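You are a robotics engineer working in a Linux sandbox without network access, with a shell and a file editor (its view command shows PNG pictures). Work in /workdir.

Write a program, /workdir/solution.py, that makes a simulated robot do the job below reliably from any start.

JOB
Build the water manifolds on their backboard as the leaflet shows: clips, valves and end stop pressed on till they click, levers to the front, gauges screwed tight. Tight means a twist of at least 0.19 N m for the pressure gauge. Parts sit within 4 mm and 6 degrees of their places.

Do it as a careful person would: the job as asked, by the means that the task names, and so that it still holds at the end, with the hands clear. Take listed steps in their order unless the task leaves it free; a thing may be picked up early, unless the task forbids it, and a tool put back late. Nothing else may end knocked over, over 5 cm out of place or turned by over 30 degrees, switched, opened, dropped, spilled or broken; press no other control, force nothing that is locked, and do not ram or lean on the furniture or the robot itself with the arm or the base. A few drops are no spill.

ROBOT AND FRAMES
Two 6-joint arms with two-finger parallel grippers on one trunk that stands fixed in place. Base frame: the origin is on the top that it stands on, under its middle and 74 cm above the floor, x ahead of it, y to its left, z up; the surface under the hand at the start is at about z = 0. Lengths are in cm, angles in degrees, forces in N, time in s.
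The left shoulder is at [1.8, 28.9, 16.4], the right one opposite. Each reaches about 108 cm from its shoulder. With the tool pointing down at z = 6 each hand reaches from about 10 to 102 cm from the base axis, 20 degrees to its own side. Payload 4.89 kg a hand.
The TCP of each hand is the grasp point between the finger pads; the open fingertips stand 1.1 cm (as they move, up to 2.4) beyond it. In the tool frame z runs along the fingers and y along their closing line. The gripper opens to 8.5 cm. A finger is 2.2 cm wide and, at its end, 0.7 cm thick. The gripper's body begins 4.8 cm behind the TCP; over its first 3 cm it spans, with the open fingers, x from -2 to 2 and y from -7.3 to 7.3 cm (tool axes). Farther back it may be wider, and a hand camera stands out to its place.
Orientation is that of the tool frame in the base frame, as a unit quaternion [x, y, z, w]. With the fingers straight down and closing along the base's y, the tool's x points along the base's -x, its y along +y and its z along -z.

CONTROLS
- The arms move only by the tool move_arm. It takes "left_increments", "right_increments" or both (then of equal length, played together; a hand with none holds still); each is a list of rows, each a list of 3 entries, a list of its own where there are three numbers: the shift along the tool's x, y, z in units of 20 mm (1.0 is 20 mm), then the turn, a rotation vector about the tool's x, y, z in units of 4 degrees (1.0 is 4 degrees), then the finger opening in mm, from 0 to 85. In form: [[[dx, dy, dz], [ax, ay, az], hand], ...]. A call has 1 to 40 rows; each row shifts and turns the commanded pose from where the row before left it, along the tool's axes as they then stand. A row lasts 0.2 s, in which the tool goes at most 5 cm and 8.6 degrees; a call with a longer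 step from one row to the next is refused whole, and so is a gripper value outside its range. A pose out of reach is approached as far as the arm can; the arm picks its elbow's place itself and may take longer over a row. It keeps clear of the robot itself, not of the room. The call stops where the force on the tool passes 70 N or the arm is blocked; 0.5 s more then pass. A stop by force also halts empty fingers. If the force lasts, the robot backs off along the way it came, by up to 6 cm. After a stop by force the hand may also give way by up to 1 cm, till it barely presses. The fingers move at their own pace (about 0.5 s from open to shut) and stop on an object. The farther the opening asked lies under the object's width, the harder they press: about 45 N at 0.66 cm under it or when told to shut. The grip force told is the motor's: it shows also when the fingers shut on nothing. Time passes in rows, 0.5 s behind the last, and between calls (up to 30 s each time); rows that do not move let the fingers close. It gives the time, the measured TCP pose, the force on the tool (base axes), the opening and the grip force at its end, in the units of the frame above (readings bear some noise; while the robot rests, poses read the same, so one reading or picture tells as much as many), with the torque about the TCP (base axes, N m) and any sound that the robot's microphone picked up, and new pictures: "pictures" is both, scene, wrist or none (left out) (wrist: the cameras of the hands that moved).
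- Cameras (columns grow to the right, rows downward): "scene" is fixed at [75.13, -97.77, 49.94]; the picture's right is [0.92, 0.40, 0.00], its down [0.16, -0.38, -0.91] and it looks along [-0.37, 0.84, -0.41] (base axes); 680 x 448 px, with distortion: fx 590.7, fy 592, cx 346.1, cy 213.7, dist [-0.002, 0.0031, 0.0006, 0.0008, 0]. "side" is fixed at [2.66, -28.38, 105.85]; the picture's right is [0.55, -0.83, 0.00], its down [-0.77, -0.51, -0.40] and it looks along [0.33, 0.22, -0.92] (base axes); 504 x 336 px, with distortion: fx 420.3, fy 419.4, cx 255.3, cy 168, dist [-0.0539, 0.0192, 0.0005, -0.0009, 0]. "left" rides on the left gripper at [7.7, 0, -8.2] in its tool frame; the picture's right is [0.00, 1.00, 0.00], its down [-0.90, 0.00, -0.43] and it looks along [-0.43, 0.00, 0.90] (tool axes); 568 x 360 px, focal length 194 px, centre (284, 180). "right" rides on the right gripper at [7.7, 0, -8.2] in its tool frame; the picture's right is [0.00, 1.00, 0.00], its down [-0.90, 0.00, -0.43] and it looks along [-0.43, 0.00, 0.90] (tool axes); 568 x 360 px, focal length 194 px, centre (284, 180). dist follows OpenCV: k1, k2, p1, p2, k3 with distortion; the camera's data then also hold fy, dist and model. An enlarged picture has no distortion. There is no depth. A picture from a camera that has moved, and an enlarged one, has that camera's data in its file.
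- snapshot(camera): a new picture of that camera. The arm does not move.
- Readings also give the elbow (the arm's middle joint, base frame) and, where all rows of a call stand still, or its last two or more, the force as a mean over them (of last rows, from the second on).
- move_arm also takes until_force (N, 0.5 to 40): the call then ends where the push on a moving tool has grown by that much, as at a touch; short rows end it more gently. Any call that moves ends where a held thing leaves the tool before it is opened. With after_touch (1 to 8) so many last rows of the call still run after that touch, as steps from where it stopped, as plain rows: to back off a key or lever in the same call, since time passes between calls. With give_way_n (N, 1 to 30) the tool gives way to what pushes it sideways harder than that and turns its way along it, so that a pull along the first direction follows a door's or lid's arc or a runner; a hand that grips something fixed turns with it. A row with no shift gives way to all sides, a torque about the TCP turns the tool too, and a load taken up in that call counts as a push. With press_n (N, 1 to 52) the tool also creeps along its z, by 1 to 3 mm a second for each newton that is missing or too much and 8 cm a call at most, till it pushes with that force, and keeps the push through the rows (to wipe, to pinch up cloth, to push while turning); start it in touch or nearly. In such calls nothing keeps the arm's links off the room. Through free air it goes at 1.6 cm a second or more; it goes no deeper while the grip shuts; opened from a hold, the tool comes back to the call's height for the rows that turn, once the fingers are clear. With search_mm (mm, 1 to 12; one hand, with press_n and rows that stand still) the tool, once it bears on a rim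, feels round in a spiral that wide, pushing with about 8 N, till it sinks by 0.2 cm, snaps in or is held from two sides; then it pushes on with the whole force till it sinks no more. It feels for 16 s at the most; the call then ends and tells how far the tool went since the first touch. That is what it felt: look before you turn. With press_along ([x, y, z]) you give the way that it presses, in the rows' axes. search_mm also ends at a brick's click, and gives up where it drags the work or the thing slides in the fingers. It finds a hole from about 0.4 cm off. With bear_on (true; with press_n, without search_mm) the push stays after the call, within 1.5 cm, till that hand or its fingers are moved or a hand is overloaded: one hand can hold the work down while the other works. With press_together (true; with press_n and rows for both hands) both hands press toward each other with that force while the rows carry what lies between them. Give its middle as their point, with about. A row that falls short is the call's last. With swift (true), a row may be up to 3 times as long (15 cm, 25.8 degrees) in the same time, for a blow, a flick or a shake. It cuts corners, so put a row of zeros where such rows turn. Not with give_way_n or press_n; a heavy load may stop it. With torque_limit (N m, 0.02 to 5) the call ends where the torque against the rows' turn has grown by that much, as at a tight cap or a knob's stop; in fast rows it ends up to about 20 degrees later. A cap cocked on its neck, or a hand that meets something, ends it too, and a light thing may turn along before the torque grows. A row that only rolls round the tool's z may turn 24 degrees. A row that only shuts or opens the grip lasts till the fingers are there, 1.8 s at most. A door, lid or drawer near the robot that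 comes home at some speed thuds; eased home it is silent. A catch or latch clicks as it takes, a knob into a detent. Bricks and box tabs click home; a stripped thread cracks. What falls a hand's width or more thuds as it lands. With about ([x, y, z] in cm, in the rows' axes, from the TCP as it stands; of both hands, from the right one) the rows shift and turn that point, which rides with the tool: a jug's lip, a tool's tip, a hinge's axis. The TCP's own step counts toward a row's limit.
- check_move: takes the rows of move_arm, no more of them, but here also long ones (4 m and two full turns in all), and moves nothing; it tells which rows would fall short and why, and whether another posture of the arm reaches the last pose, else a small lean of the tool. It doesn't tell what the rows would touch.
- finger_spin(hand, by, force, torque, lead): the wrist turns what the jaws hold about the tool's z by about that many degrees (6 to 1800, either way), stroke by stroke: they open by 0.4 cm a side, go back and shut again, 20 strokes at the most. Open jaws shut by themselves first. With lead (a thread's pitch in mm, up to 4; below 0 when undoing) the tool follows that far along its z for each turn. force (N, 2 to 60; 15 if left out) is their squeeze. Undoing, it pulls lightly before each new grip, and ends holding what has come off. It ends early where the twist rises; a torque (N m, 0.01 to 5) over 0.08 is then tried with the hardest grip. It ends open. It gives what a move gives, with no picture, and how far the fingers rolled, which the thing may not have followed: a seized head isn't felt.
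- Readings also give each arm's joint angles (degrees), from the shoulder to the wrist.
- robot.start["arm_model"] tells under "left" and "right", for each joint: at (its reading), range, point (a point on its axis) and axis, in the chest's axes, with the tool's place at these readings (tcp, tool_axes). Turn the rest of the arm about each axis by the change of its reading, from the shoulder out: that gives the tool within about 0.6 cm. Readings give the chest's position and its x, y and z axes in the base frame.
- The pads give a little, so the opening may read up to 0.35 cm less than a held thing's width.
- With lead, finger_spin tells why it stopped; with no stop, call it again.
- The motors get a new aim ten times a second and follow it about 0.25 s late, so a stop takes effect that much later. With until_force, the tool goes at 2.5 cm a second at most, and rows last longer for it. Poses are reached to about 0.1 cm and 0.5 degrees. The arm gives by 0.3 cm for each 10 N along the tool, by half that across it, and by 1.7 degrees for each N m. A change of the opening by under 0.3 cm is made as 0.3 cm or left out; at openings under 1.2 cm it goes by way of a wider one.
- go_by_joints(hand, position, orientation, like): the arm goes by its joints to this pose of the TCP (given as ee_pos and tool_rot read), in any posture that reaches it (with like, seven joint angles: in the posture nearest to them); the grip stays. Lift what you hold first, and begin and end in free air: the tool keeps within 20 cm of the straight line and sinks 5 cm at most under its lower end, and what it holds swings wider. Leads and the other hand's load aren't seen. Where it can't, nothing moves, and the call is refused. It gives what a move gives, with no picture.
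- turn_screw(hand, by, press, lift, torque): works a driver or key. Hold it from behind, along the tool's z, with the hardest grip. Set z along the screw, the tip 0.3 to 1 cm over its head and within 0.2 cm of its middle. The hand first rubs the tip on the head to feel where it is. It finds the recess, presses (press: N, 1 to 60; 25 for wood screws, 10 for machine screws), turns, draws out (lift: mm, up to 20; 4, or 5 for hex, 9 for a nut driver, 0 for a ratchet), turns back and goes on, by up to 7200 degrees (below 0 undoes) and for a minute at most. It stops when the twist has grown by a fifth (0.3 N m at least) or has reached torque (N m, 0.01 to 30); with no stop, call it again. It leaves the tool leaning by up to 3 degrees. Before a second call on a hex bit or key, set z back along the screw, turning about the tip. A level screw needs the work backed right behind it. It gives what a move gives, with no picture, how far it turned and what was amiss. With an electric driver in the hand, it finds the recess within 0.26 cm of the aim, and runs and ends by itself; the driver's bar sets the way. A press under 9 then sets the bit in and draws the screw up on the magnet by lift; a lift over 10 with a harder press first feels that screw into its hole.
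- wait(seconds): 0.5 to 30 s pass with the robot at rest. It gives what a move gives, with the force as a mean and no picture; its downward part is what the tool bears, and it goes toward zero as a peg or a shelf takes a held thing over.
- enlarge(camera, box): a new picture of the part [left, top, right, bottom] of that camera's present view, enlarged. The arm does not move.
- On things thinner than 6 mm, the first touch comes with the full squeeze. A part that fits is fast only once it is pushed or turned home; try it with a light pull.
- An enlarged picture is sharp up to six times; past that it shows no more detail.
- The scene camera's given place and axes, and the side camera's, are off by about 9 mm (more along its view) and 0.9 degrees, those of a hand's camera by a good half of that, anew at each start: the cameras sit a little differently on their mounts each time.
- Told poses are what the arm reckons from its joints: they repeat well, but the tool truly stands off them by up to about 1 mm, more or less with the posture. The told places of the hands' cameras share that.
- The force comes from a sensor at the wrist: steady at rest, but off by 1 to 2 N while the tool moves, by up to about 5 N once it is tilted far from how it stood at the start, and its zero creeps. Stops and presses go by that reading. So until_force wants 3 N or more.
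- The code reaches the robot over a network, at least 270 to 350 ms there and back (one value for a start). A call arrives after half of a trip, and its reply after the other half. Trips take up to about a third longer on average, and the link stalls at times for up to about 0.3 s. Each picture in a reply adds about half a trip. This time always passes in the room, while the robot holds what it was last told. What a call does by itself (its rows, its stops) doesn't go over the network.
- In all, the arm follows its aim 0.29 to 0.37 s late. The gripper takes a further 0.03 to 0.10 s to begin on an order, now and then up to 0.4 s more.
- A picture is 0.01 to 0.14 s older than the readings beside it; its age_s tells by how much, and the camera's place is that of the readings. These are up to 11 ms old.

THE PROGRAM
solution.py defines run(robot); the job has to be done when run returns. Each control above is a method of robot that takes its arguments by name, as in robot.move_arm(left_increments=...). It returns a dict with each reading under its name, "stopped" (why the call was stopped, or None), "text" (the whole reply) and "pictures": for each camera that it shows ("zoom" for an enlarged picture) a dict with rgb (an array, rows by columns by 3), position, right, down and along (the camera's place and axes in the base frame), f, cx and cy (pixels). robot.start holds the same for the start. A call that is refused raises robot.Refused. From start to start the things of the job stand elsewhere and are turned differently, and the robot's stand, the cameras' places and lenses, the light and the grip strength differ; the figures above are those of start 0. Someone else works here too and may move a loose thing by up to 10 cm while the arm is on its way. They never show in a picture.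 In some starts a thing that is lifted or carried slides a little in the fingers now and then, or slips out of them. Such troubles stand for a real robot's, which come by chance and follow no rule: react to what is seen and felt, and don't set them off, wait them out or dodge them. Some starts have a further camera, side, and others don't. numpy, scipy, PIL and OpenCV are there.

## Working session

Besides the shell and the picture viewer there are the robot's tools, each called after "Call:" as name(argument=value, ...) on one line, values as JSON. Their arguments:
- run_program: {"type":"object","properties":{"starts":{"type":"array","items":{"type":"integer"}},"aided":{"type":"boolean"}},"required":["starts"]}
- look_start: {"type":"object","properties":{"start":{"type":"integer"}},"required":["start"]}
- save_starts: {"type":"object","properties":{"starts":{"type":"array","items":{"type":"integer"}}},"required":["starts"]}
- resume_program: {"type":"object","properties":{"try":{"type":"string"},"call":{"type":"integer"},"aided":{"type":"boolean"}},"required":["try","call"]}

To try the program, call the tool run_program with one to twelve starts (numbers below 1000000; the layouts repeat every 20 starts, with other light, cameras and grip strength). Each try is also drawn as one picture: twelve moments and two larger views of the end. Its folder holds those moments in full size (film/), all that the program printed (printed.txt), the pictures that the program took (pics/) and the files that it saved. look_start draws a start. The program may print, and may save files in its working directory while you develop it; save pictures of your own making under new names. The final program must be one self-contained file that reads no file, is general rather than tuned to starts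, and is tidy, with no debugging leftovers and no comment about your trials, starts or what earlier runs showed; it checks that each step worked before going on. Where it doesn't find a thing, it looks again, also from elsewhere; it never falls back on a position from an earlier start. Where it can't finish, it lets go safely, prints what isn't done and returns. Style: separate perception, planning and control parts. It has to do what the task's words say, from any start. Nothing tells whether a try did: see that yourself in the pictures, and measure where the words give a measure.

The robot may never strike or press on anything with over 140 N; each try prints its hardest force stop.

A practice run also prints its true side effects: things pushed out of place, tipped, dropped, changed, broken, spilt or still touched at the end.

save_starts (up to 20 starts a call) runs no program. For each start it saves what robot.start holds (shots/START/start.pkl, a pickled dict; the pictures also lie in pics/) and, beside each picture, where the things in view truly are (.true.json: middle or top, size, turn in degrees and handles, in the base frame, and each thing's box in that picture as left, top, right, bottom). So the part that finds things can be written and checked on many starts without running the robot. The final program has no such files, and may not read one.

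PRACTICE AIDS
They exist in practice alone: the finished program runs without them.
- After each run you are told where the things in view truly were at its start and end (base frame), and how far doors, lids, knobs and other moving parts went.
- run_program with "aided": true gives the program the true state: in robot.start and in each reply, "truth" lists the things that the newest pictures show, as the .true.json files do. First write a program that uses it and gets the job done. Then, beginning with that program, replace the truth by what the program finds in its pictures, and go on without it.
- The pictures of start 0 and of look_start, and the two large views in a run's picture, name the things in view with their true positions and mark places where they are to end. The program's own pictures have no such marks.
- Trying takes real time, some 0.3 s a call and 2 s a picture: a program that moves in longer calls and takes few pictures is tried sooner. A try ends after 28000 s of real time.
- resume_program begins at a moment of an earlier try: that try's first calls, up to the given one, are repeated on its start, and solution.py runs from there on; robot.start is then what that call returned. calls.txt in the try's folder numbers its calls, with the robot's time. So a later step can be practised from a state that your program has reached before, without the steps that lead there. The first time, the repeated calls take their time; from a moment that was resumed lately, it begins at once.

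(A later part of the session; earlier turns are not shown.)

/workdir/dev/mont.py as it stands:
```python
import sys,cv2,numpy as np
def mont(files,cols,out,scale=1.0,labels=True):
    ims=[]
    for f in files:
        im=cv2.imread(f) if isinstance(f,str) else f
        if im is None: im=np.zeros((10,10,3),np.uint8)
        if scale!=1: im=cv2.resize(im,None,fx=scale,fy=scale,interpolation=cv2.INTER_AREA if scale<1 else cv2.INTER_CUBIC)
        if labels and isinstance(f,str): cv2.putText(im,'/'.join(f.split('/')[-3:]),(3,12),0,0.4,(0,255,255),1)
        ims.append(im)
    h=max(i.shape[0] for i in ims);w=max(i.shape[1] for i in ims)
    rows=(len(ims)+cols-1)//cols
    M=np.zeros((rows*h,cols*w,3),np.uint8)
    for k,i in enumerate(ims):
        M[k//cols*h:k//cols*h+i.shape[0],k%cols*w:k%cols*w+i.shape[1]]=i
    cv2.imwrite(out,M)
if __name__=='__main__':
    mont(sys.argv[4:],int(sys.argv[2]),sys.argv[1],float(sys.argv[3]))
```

Call:
run_program(starts=[2,11,28], aided=true)

```text
start 2: the program ran to its end; ended at 31 s after 23 calls; force stops 0; side effects: none; picture: runs/005_start2/film.png
truly, at the start (base frame, cm): hot manifold middle [28.7, 19.8, 2.8], turned -133.0 degrees; cold manifold middle [20.6, 26.5, 2.8], turned -146.0 degrees; saddle clip middle [20.4, -8.8, 1.1], turned -126.0 degrees; saddle clip middle [26.4, -7.0, 1.1], turned -138.0 degrees; ball valve middle [55.7, 46.7, 6.0], turned -164.0 degrees; ball valve middle [51.6, 39.2, 6.0], turned -164.0 degrees; ball valve middle [59.1, 35.1, 6.0], turned -164.0 degrees; ball valve middle [47.5, 44.7, 2.9], turned 173.0 degrees; ball valve middle [53.3, 33.5, 6.0], turned -164.0 degrees; end stop middle [57.5, 40.5, 3.3], turned -164.0 degrees; pressure gauge middle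 [-0.8, -10.9, 2.1], turned -168.0 degrees; pressure gauge middle [6.2, -14.9, 2.1], turned -135.0 degrees; manifold leaflet middle [56.6, 2.2, 13.3], turned -134.0 degrees; valve block middle [54.6, 39.6, 1.4], turned -164.0 degrees
truly, at the end (base frame, cm): hot manifold middle [28.7, 19.8, 2.8], turned -133.0 degrees; cold manifold middle [20.6, 26.5, 2.8], turned -146.0 degrees; saddle clip middle [20.4, -8.8, 1.1], turned -126.0 degrees; saddle clip middle [26.4, -7.0, 1.1], turned -138.0 degrees; ball valve middle [55.7, 46.7, 6.0], turned -164.0 degrees; ball valve middle [51.6, 39.2, 6.0], turned -164.0 degrees; ball valve middle [59.1, 35.1, 6.0], turned -164.0 degrees; ball valve middle [47.5, 44.7, 2.9], turned 173.0 degrees; ball valve middle [53.3, 33.5, 6.0], turned -164.0 degrees; end stop middle [57.5, 40.5, 3.3], turned -164.0 degrees; pressure gauge middle [-0.8, -10.9, 2.1], turned -168.0 degrees; pressure gauge middle [6.2, -14.9, 2.1], turned -135.0 degrees; manifold leaflet middle [56.6, 2.2, 13.3], turned -134.0 degrees; valve block middle [54.6, 39.6, 1.4], turned -164.0 degrees
[-0.5, -0.8, -0.1]
[ 1.03  1.03 -0.98]
[-0.24853013  1.46163776  0.94023818] [0. 0. 0.]
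[-0.14336097  1.49661872  0.95800837] [-0.10507343 -0.11286513  0.45753348]
[-0.14342134  1.48247684  0.9580672 ] [-0.10507343 -0.11286513  0.45753348]
{'stopped': None, 'text': 'left hand would fall short: row 2, 3 (row 2: joint 6 at its end (1 is at the shoulder); short by 0.1 cm and 94.0 degrees; no clear posture reaches the last pose from here)', 'left hand would fall short': 'row 2, 3 (row 2: joint 6 at its end (1 is at the shoulder); short by 0.1 cm and 94.0 degrees; no clear posture reaches the last pose from here)', 'truth': [{'name': 'hot manifold', 'centre': [28.7, 19.8, 2.8], 'size': [35.0, 3.4, 5.5], 'yaw': -133.0, 'tilt': 0, 'foot_top_z': [0.0, 5.5]}, {'name': 'cold manifold', 'centre': [20.6, 26.5, 2.8], 'size': [35.0, 3.4, 5.5], 'yaw': -146.0, 'tilt': 0, 'foot_top_z': [0.0, 5.5]}, {'name': 'saddle clip', 'centre': [20.4, -8.8, 1.1], 'size': [2.0, 14.8, 2.2], 'yaw': -126.0, 'tilt': 0, 'foot_top_z': [0.0, 2.2]}, {'name': 'saddle clip', 'centre': [26.4, -7.0, 1.1], 'size': [2.0, 14.8, 2.2], 'yaw': -138.0, 'tilt': 0, 'foot_top_z': [0.0, 2.2]}, {'name': 'ball valve', 'centre': [55.7, 46.7, 6.0], 'size': [2.5, 3.4, 8.4], 'yaw': -164.0, 'tilt': 0, 'foot_top_z': [1.8, 10.2]}, {'name': 'ball valve', 'centre': [51.6, 39.2, 6.0], 'size': [2.5, 3.4, 8.4], 'yaw': -164.0, 'tilt': 0, 'foot_top_z': [1.8, 10.2]}, {'name': 'ball valve', 'centre': [59.1, 35.1, 6.0], 'size': [2.5, 3.4, 8.4], 'yaw': -164.0, 'tilt': 0, 'foot_top_z': [1.8, 10.2]}, {'name': 'ball valve', 'centre': [47.5, 44.7, 2.9], 'size': [2.5, 3.4, 8.4], 'yaw': 173.0, 'tilt': 90, 'foot_top_z': [1.2, 4.6]}, {'name': 'ball valve', 'centre': [53.3, 33.5, 6.0], 'size': [2.5, 3.4, 8.4], 'yaw': -164.0, 'tilt': 0, 'foot_top_z': [1.8, 10.2]}, {'name': 'end stop', 'centre': [57.5, 40.5, 3.3], 'size': [2.5, 2.5, 3.0], 'yaw':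 -164.0, 'tilt': 0, 'foot_top_z': [1.8, 4.8]}, {'name': 'pressure gauge', 'centre': [-0.8, -10.9, 2.1], 'size': [4.2, 4.2, 4.2], 'yaw': -168.0, 'tilt': 0, 'foot_top_z': [0.0, 4.2]}, {'name': 'pressure gauge', 'centre': [6.2, -14.9, 2.1], 'size': [4.2, 4.2, 4.2], 'yaw': -135.0, 'tilt': 0, 'foot_top_z': [0.0, 4.2]}, {'name': 'manifold leaflet', 'centre': [56.6, 2.2, 13.3], 'size': [42.0, 19.3, 26.5], 'yaw': -134.0, 'tilt': 0, 'foot_top_z': [0.0, 26.5]}, {'name': 'valve block', 'centre': [54.6, 39.6, 1.4], 'size': [12.5, 18.0, 2.8], 'yaw': -164.0, 'tilt': 0, 'foot_top_z': [0.0, 2.8]}], 'pictures': {}}

start 11: the program ran to its end; ended at 34 s after 23 calls; force stops 0; side effects: none; picture: runs/005_start11/film.png
truly, at the start (base frame, cm): hot manifold middle [25.7, 2.5, 2.8], turned -95.0 degrees; cold manifold middle [15.0, 7.4, 2.8], turned -86.0 degrees; saddle clip middle [44.3, -18.7, 1.1], turned -92.0 degrees; saddle clip middle [45.8, -25.2, 1.1], turned -81.0 degrees; ball valve middle [25.0, 38.5, 6.0], turned -61.0 degrees; ball valve middle [33.1, 36.1, 6.0], turned -61.0 degrees; ball valve middle [35.5, 44.3, 6.0], turned -61.0 degrees; ball valve middle [27.8, 33.2, 6.0], turned -61.0 degrees; ball valve middle [38.4, 39.0, 6.0], turned -61.0 degrees; end stop middle [30.6, 41.6, 3.3], turned -61.0 degrees; pressure gauge middle [24.1, -37.4, 2.1], turned -57.0 degrees; pressure gauge middle [49.0, -33.8, 2.1], turned -115.0 degrees; wire guard middle [40.5, 111.5, 3.4], turned -90.0 degrees; manifold leaflet middle [62.2, 9.3, 13.3], turned -92.0 degrees
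truly, at the end (base frame, cm): hot manifold middle [25.7, 2.5, 2.8], turned -95.0 degrees; cold manifold middle [15.0, 7.4, 2.8], turned -86.0 degrees; saddle clip middle [44.3, -18.7, 1.1], turned -92.0 degrees; saddle clip middle [45.8, -25.2, 1.1], turned -81.0 degrees; ball valve middle [25.0, 38.5, 6.0], turned -61.0 degrees; ball valve middle [33.1, 36.1, 6.0], turned -61.0 degrees; ball valve middle [35.5, 44.3, 6.0], turned -61.0 degrees; ball valve middle [27.8, 33.2, 6.0], turned -61.0 degrees; ball valve middle [38.4, 39.0, 6.0], turned -61.0 degrees; end stop middle [30.6, 41.6, 3.3], turned -61.0 degrees; pressure gauge middle [24.1, -37.4, 2.1], turned -57.0 degrees; pressure gauge middle [49.0, -33.8, 2.1], turned -115.0 degrees; manifold leaflet middle [62.2, 9.3, 13.3], turned -92.0 degrees; valve block middle [32.0, 38.9, 1.4], turned -61.0 degrees
2.1, 82.1, 80.4, 40.0] [-0.1, -1.1, 0.1]
[ 1.02  1.03 -1.03]
[-1.10449342  0.99        0.77323624] [0. 0. 0.]
[-1.10081024  0.96        0.68111439] [0. 0. 0.]
[-1.09825268  0.95        0.67144698] [-1.72681352e-01 -1.08706743e-15  4.39604583e-01]
{'stopped': None, 'text': 'right hand would fall short: row 2, 3 (row 2: joint 6 at its end (1 is at the shoulder); short by 0.2 cm and 107.0 degrees; another posture of the arm reaches the last pose)', 'right hand would fall short': 'row 2, 3 (row 2: joint 6 at its end (1 is at the shoulder); short by 0.2 cm and 107.0 degrees; another posture of the arm reaches the last pose)', 'truth': [{'name': 'hot manifold', 'centre': [25.7, 2.5, 2.8], 'size': [35.0, 3.4, 5.5], 'yaw': -95.0, 'tilt': 0, 'foot_top_z': [0.0, 5.5]}, {'name': 'cold manifold', 'centre': [15.0, 7.4, 2.8], 'size': [35.0, 3.4, 5.5], 'yaw': -86.0, 'tilt': 0, 'foot_top_z': [0.0, 5.5]}, {'name': 'saddle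 clip', 'centre': [44.3, -18.7, 1.1], 'size': [2.0, 14.8, 2.2], 'yaw': -92.0, 'tilt': 0, 'foot_top_z': [0.0, 2.2]}, {'name': 'saddle clip', 'centre': [45.8, -25.2, 1.1], 'size': [2.0, 14.8, 2.2], 'yaw': -81.0, 'tilt': 0, 'foot_top_z': [0.0, 2.2]}, {'name': 'ball valve', 'centre': [25.0, 38.5, 6.0], 'size': [2.5, 3.4, 8.4], 'yaw': -61.0, 'tilt': 0, 'foot_top_z': [1.8, 10.2]}, {'name': 'ball valve', 'centre': [33.1, 36.1, 6.0], 'size': [2.5, 3.4, 8.4], 'yaw': -61.0, 'tilt': 0, 'foot_top_z': [1.8, 10.2]}, {'name': 'ball valve', 'centre': [35.5, 44.3, 6.0], 'size': [2.5, 3.4, 8.4], 'yaw': -61.0, 'tilt': 0, 'foot_top_z': [1.8, 10.2]}, {'name': 'ball valve', 'centre': [27.8, 33.2, 6.0], 'size': [2.5, 3.4, 8.4], 'yaw': -61.0, 'tilt': 0, 'foot_top_z': [1.8, 10.2]}, {'name': 'ball valve', 'centre': [38.4, 39.0, 6.0], 'size': [2.5, 3.4, 8.4], 'yaw': -61.0, 'tilt': 0, 'foot_top_z': [1.8, 10.2]}, {'name': 'end stop', 'centre': [30.6, 41.6, 3.3], 'size': [2.5, 2.5, 3.0], 'yaw': -61.0, 'tilt': 0, 'foot_top_z': [1.8, 4.8]}, {'name': 'pressure gauge', 'centre': [24.1, -37.4, 2.1], 'size': [4.2, 4.2, 4.2], 'yaw': -57.0, 'tilt': 0, 'foot_top_z': [0.0, 4.2]}, {'name': 'pressure gauge', 'centre': [49.0, -33.8, 2.1], 'size': [4.2, 4.2, 4.2], 'yaw': -115.0, 'tilt': 0, 'foot_top_z': [0.0, 4.2]}, {'name': 'manifold leaflet', 'centre': [62.2, 9.3, 13.3], 'size': [42.0, 19.3, 26.5], 'yaw': -92.0, 'tilt': 0, 'foot_top_z': [0.0, 26.5]}, {'name': 'valve block', 'centre': [32.0, 38.9, 1.4], 'size': [12.5, 18.0, 2.8], 'yaw': -61.0, 'tilt': 0, 'foot_top_z': [0.0, 2.8]}], 'pictures': {}}

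start 28: the program ran to its end; ended at 28 s after 23 calls; force stops 0; side effects: none; picture: runs/005_start28/film.png
truly, at the start (base frame, cm): hot manifold middle [29.8, -20.2, 2.8], turned -48.0 degrees; cold manifold middle [15.0, -20.9, 2.8], turned 140.0 degrees; saddle clip middle [52.1, -32.8, 1.1], turned -50.0 degrees; saddle clip middle [59.1, -34.2, 1.1], turned -31.0 degrees; ball valve middle [8.6, 10.0, 6.0], turned -41.0 degrees; ball valve middle [17.1, 10.6, 6.0], turned -41.0 degrees; ball valve middle [16.0, 16.8, 2.9], turned 54.0 degrees; ball valve middle [13.1, 6.1, 6.0], turned -41.0 degrees; ball valve middle [21.0, 15.1, 6.0], turned -41.0 degrees; end stop middle [12.9, 14.9, 3.3], turned -41.0 degrees; pressure gauge middle [51.3, -43.9, 2.1], turned -29.0 degrees; pressure gauge middle [74.0, -32.0, 2.1], turned -25.0 degrees; manifold leaflet middle [62.0, -4.3, 13.3], turned -41.0 degrees; valve block middle [15.1, 12.9, 1.4], turned -41.0 degrees
truly, at the end (base frame, cm): hot manifold middle [29.8, -20.2, 2.8], turned -48.0 degrees; cold manifold middle [15.0, -20.9, 2.8], turned 140.0 degrees; saddle clip middle [52.1, -32.8, 1.1], turned -50.0 degrees; saddle clip middle [59.1, -34.2, 1.1], turned -31.0 degrees; ball valve middle [8.6, 10.0, 6.0], turned -41.0 degrees; ball valve middle [17.1, 10.6, 6.0], turned -41.0 degrees; ball valve middle [16.0, 16.8, 2.9], turned 54.0 degrees; ball valve middle [13.1, 6.1, 6.0], turned -41.0 degrees; ball valve middle [21.0, 15.1, 6.0], turned -41.0 degrees; end stop middle [12.9, 14.9, 3.3], turned -41.0 degrees; pressure gauge middle [51.3, -43.9, 2.1], turned -29.0 degrees; pressure gauge middle [74.0, -32.0, 2.1], turned -25.0 degrees; manifold leaflet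 middle [62.0, -4.3, 13.3], turned -41.0 degrees
 97.1, -28.5] [-0.1, -0.4, -0.1]
[ 0.98  0.98 -1.02]
go right [ 46.33 -19.99  28.46] -> [ 46.27 -19.91  28.56] rot err 0.00 None [15.6, 2.2, 0.0, 94.6, 83.5, 97.1, -28.4] [0.2, -0.2, -0.3]
[ 0.94  1.08 -0.91]
[-1.58468211  0.00894554  0.52497866] [0. 0. 0.]
[-1.58207461  0.0089702   0.51532463] [0. 0. 0.]
[-1.48217528  0.05812718  0.55279081] [0.20446735 0.22945271 0.54291583]
{'stopped': None, 'text': 'right hand would fall short: row 2, 3 (row 2: joint 6 at its end (1 is at the shoulder); short by 0.2 cm and 35.0 degrees; no clear posture reaches the last pose from here)', 'right hand would fall short': 'row 2, 3 (row 2: joint 6 at its end (1 is at the shoulder); short by 0.2 cm and 35.0 degrees; no clear posture reaches the last pose from here)', 'truth': [{'name': 'hot manifold', 'centre': [29.8, -20.2, 2.8], 'size': [35.0, 3.4, 5.5], 'yaw': -48.0, 'tilt': 0, 'foot_top_z': [0.0, 5.5]}, {'name': 'cold manifold', 'centre': [15.0, -20.9, 2.8], 'size': [35.0, 3.4, 5.5], 'yaw': 140.0, 'tilt': 0, 'foot_top_z': [0.0, 5.5]}, {'name': 'saddle clip', 'centre': [52.1, -32.8, 1.1], 'size': [2.0, 14.8, 2.2], 'yaw': -50.0, 'tilt': 0, 'foot_top_z': [0.0, 2.2]}, {'name': 'saddle clip', 'centre': [59.1, -34.2, 1.1], 'size': [2.0, 14.8, 2.2], 'yaw': -31.0, 'tilt': 0, 'foot_top_z': [0.0, 2.2]}, {'name': 'ball valve', 'centre': [8.6, 10.0, 6.0], 'size': [2.5, 3.4, 8.4], 'yaw': -41.0, 'tilt': 0, 'foot_top_z': [1.8, 10.2]}, {'name': 'ball valve', 'centre': [17.1, 10.6, 6.0], 'size': [2.5, 3.4, 8.4], 'yaw': -41.0, 'tilt': 0, 'foot_top_z': [1.8, 10.2]}, {'name': 'ball valve', 'centre': [16.0, 16.8, 2.9], 'size': [2.5, 3.4, 8.4], 'yaw': 54.0, 'tilt': 90, 'foot_top_z': [1.2, 4.6]}, {'name': 'ball valve', 'centre': [13.1, 6.1, 6.0], 'size': [2.5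, 3.4, 8.4], 'yaw': -41.0, 'tilt': 0, 'foot_top_z': [1.8, 10.2]}, {'name': 'ball valve', 'centre': [21.0, 15.1, 6.0], 'size': [2.5, 3.4, 8.4], 'yaw': -41.0, 'tilt': 0, 'foot_top_z': [1.8, 10.2]}, {'name': 'end stop', 'centre': [12.9, 14.9, 3.3], 'size': [2.5, 2.5, 3.0], 'yaw': -41.0, 'tilt': 0, 'foot_top_z': [1.8, 4.8]}, {'name': 'pressure gauge', 'centre': [51.3, -43.9, 2.1], 'size': [4.2, 4.2, 4.2], 'yaw': -29.0, 'tilt': 0, 'foot_top_z': [0.0, 4.2]}, {'name': 'pressure gauge', 'centre': [74.0, -32.0, 2.1], 'size': [4.2, 4.2, 4.2], 'yaw': -25.0, 'tilt': 0, 'foot_top_z': [0.0, 4.2]}, {'name': 'manifold leaflet', 'centre': [62.0, -4.3, 13.3], 'size': [42.0, 19.3, 26.5], 'yaw': -41.0, 'tilt': 0, 'foot_top_z': [0.0, 26.5]}], 'pictures': {}}
```

```bash
cd /workdir; python3 - <<'E'
import pickle,cv2,sys
sys.path.insert(0,'dev')
from mont import mont
ims=[]
for k in (0,2,4,5):
  for s in (2,11,28):
    L=pickle.load(open(f'runs/005_start{s}/log.pkl','rb'))
    im=L[k]['pic']['rgb'][:,:,::-1].copy();ims.append(im)
mont(ims,3,'v/a.png')
E
grep -v truth runs/005_start11/printed.txt | cut -c1-200 | head -24
```

```text
time_s: 5.6
left_ee_pos: [40.02, 49.99, 41.95]
left_tool_rot: [0.0, 1.0, 0.0, 0.001]
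left_contact_force: [0.1, 0.1, -0.4]
left_moment: [0.0, 0.0, 0.01]
left_gripper_width: 8.51
left_grip_force: 0.0
left_joint angles: [-35.8, -21.6, 0.0, 96.5, 75.0, 89.9, -35.8]
left_elbow: [-6.31, 32.29, 55.91]
right_ee_pos: [38.8, 1.91, 35.71]
right_tool_rot: [0.0, 1.0, 0.0, 0.0]
right_contact_force: [0.0, -0.1, -0.1]
right_moment: [0.02, 0.0, 0.0]
right_gripper_width: 8.51
right_grip_force: 0.0
right_joint angles: [39.1, 5.3, 0.0, 82.9, 88.2, 90.0, 39.1]
right_elbow: [8.6, -39.0, 58.69]
chest position: [-0.01, -0.01, 16.41]
chest axes: [[1.0, 0.0, 0.0], [0.0, 1.0, 0.0], [0.0, 0.0, 1.0]]
go right [38.8   1.91 42.  ] -> [38.78  1.88 42.08] rot err 0.16 None [39.1, 6.2, 0.0, 72.6, 78.9, 90.0, 39.1] [0.2, 0.0, -0.4]
go left [30. 20. 42.] -> [29.92 19.99 42.12] rot err 0.41 None [18.5, -24.9, 0.0, 98.1, 73.3, 90.3, 18.5] [0.0, 0.2, -0.3]
zoom 1 [142, 20, 426, 200] 2.00 times; it has an f, cx and cy of its own (360, 568, 3) [388.0, 284.0, 320.0]
go right [ 30. -20.  42.] -> [ 30.04 -20.03  41.94] rot err 0.11 None [18.0, -24.9, 0.0, 98.4, 73.5, 89.9, 18.0] [0.3, 0.2, 0.0]
zoom 3 [142, 20, 426, 200] 2.00 times; it has an f, cx and cy of its own (360, 568, 3) [388.0, 284.0, 320.0]
```

View /workdir/v/a.png

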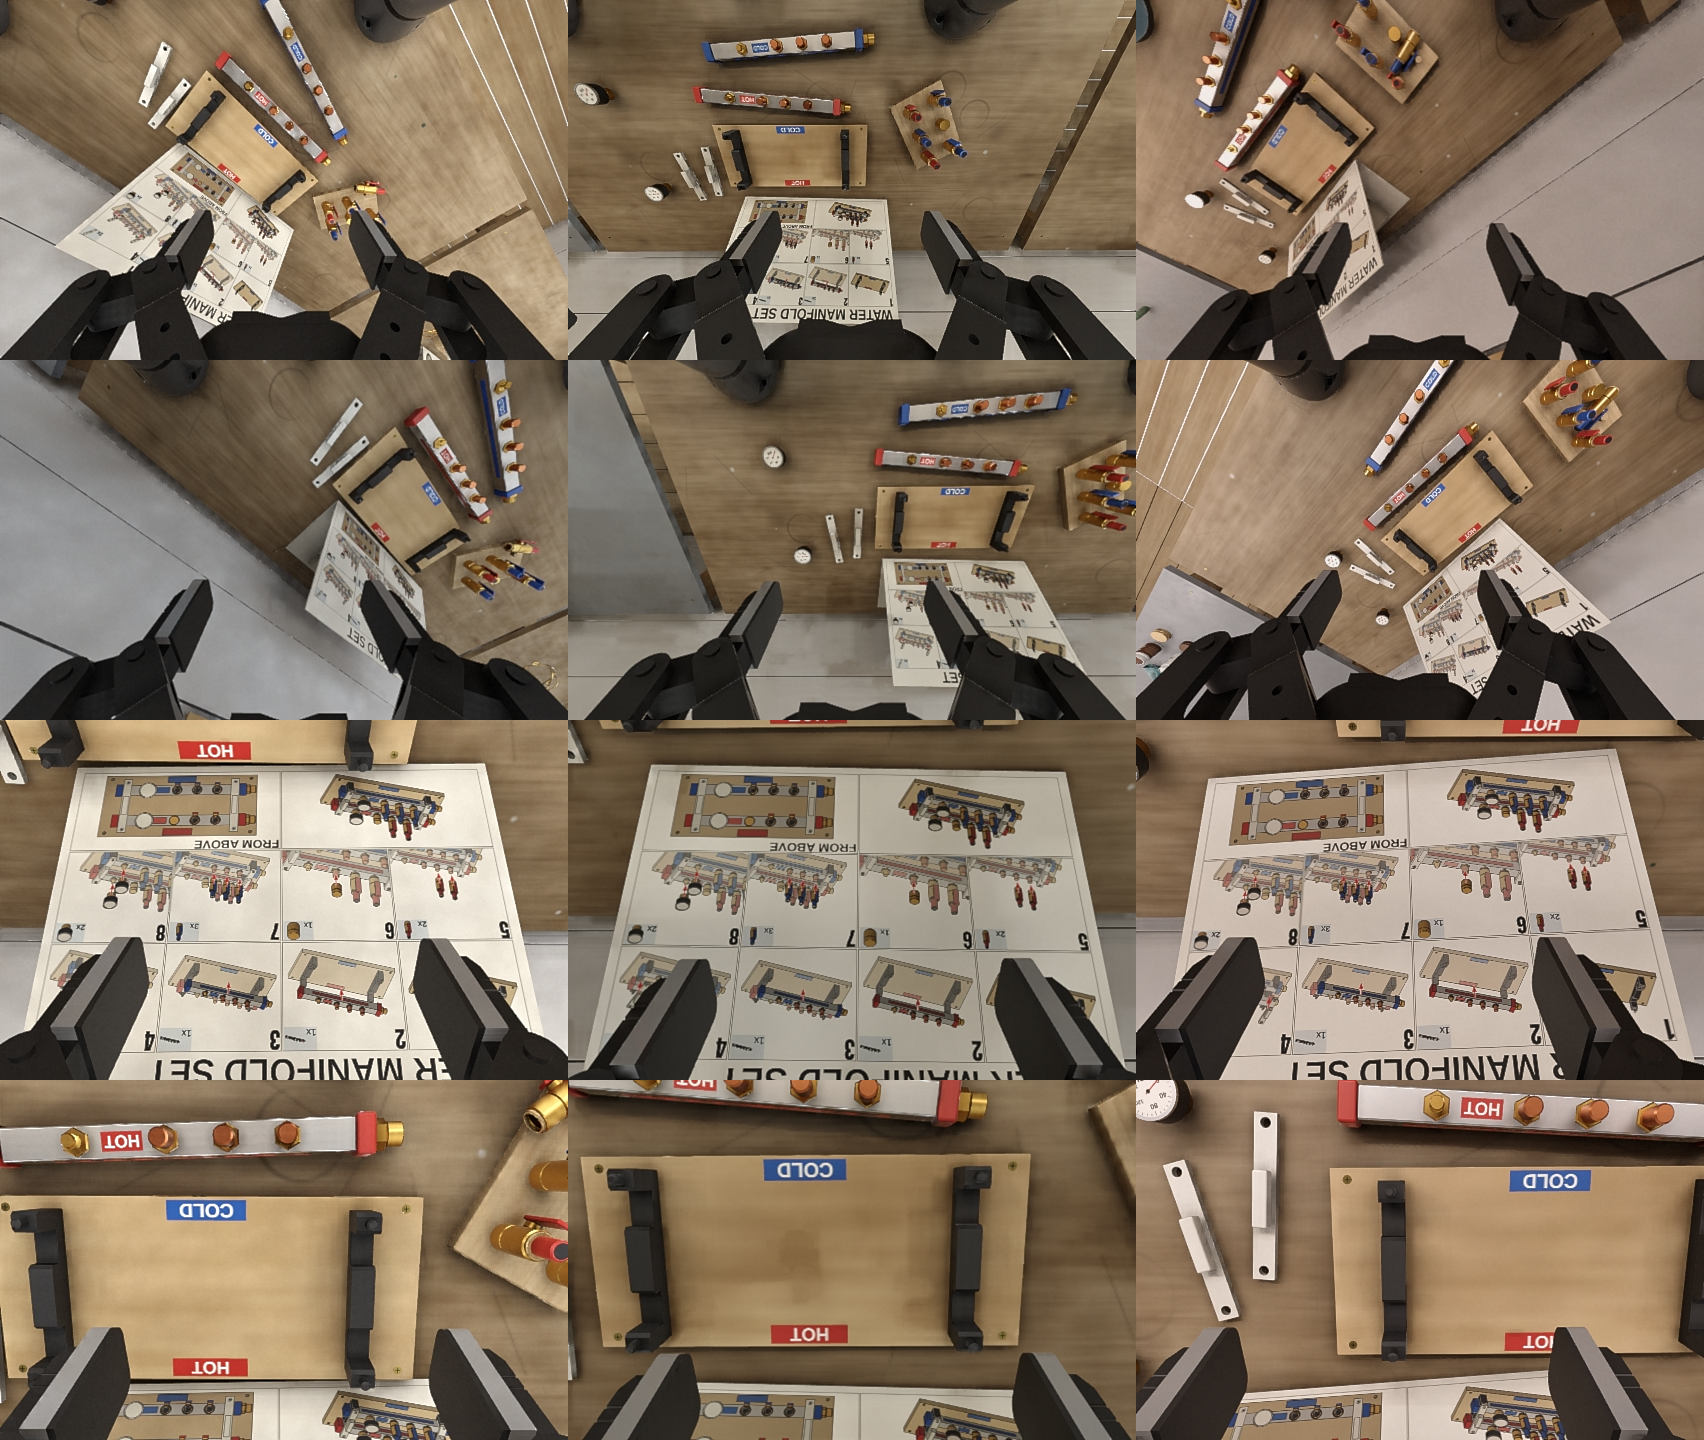

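```bash
cd /workdir
python3 - <<'E'
import pickle,numpy as np
st=pickle.load(open('shots/0/start.pkl','rb'))
print(st['arm_model']['left']['range'])
import json
for s in (0,3,9,2): 
    st=pickle.load(open(f'shots/{s}/start.pkl','rb')); print(st['arm_model']['right']['point'],st['arm_model']['right']['at'])
E
python3 - <<'E'
import sys;sys.path.insert(0,'dev')
import pickle,cv2,numpy as np
from mont import mont
ims=[]
for s,box in ((0,(330,0,480,110)),(7,(0,0,180,200)),(9,(90,0,260,180)),(14,(300,0,480,170)),(15,(0,0,420,130)),(18,(200,220,420,448))):
    im=cv2.imread(f'shots/{s}/pics/000_scene.png')[box[1]:box[3],box[0]:box[2]]
    k=min(560/im.shape[1],400/im.shape[0]);im=cv2.resize(im,None,fx=k,fy=k,interpolation=cv2.INTER_CUBIC)
    ims.append((255*(im/255.)**0.6).astype(np.uint8))
mont(ims,3,'v/a.png')
E
```

```text
[[-170.0, 170.0], [-95.0, 112.0], [0.0, 0.0], [2.0, 164.0], [-66.0, 273.0], [-170.0, 170.0], [-175.0, 175.0]]
[[6.0, -42.0, 0.0], [4.77, -28.26, 0.0], [4.77, -28.26, 0.0], [2.59, -41.6, 42.37], [41.6, -38.11, 43.94], [40.47, -25.46, 43.94], [50.43, -24.57, 33.94]] [5.12, -4.54, 0.0, 92.24, 87.7, 90.0, 5.12]
[[6.0, -42.0, 0.0], [-2.1, -30.83, 0.0], [-2.1, -30.83, 0.0], [6.56, -40.73, 42.49], [38.23, -17.75, 44.96], [30.77, -7.47, 44.96], [38.86, -1.59, 34.96]] [35.96, 1.62, 0.0, 84.77, 86.43, 89.95, 36.08]
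[[6.0, -42.0, 0.0], [-1.52, -30.43, 0.0], [-1.52, -30.43, 0.0], [13.59, -36.23, 41.43], [46.02, -15.15, 35.03], [39.1, -4.5, 35.03], [47.47, 0.94, 25.01]] [33.03, 12.94, 0.0, 86.45, 99.29, 90.01, 33.03]
[[6.0, -42.0, 0.0], [-1.1, -30.17, 0.0], [-1.1, -30.17, 0.0], [11.95, -37.61, 41.86], [45.39, -17.55, 37.87], [38.86, -6.66, 37.87], [47.44, -1.51, 27.88]] [30.97, 9.98, 0.0, 85.87, 95.91, 90.02, 30.96]
```

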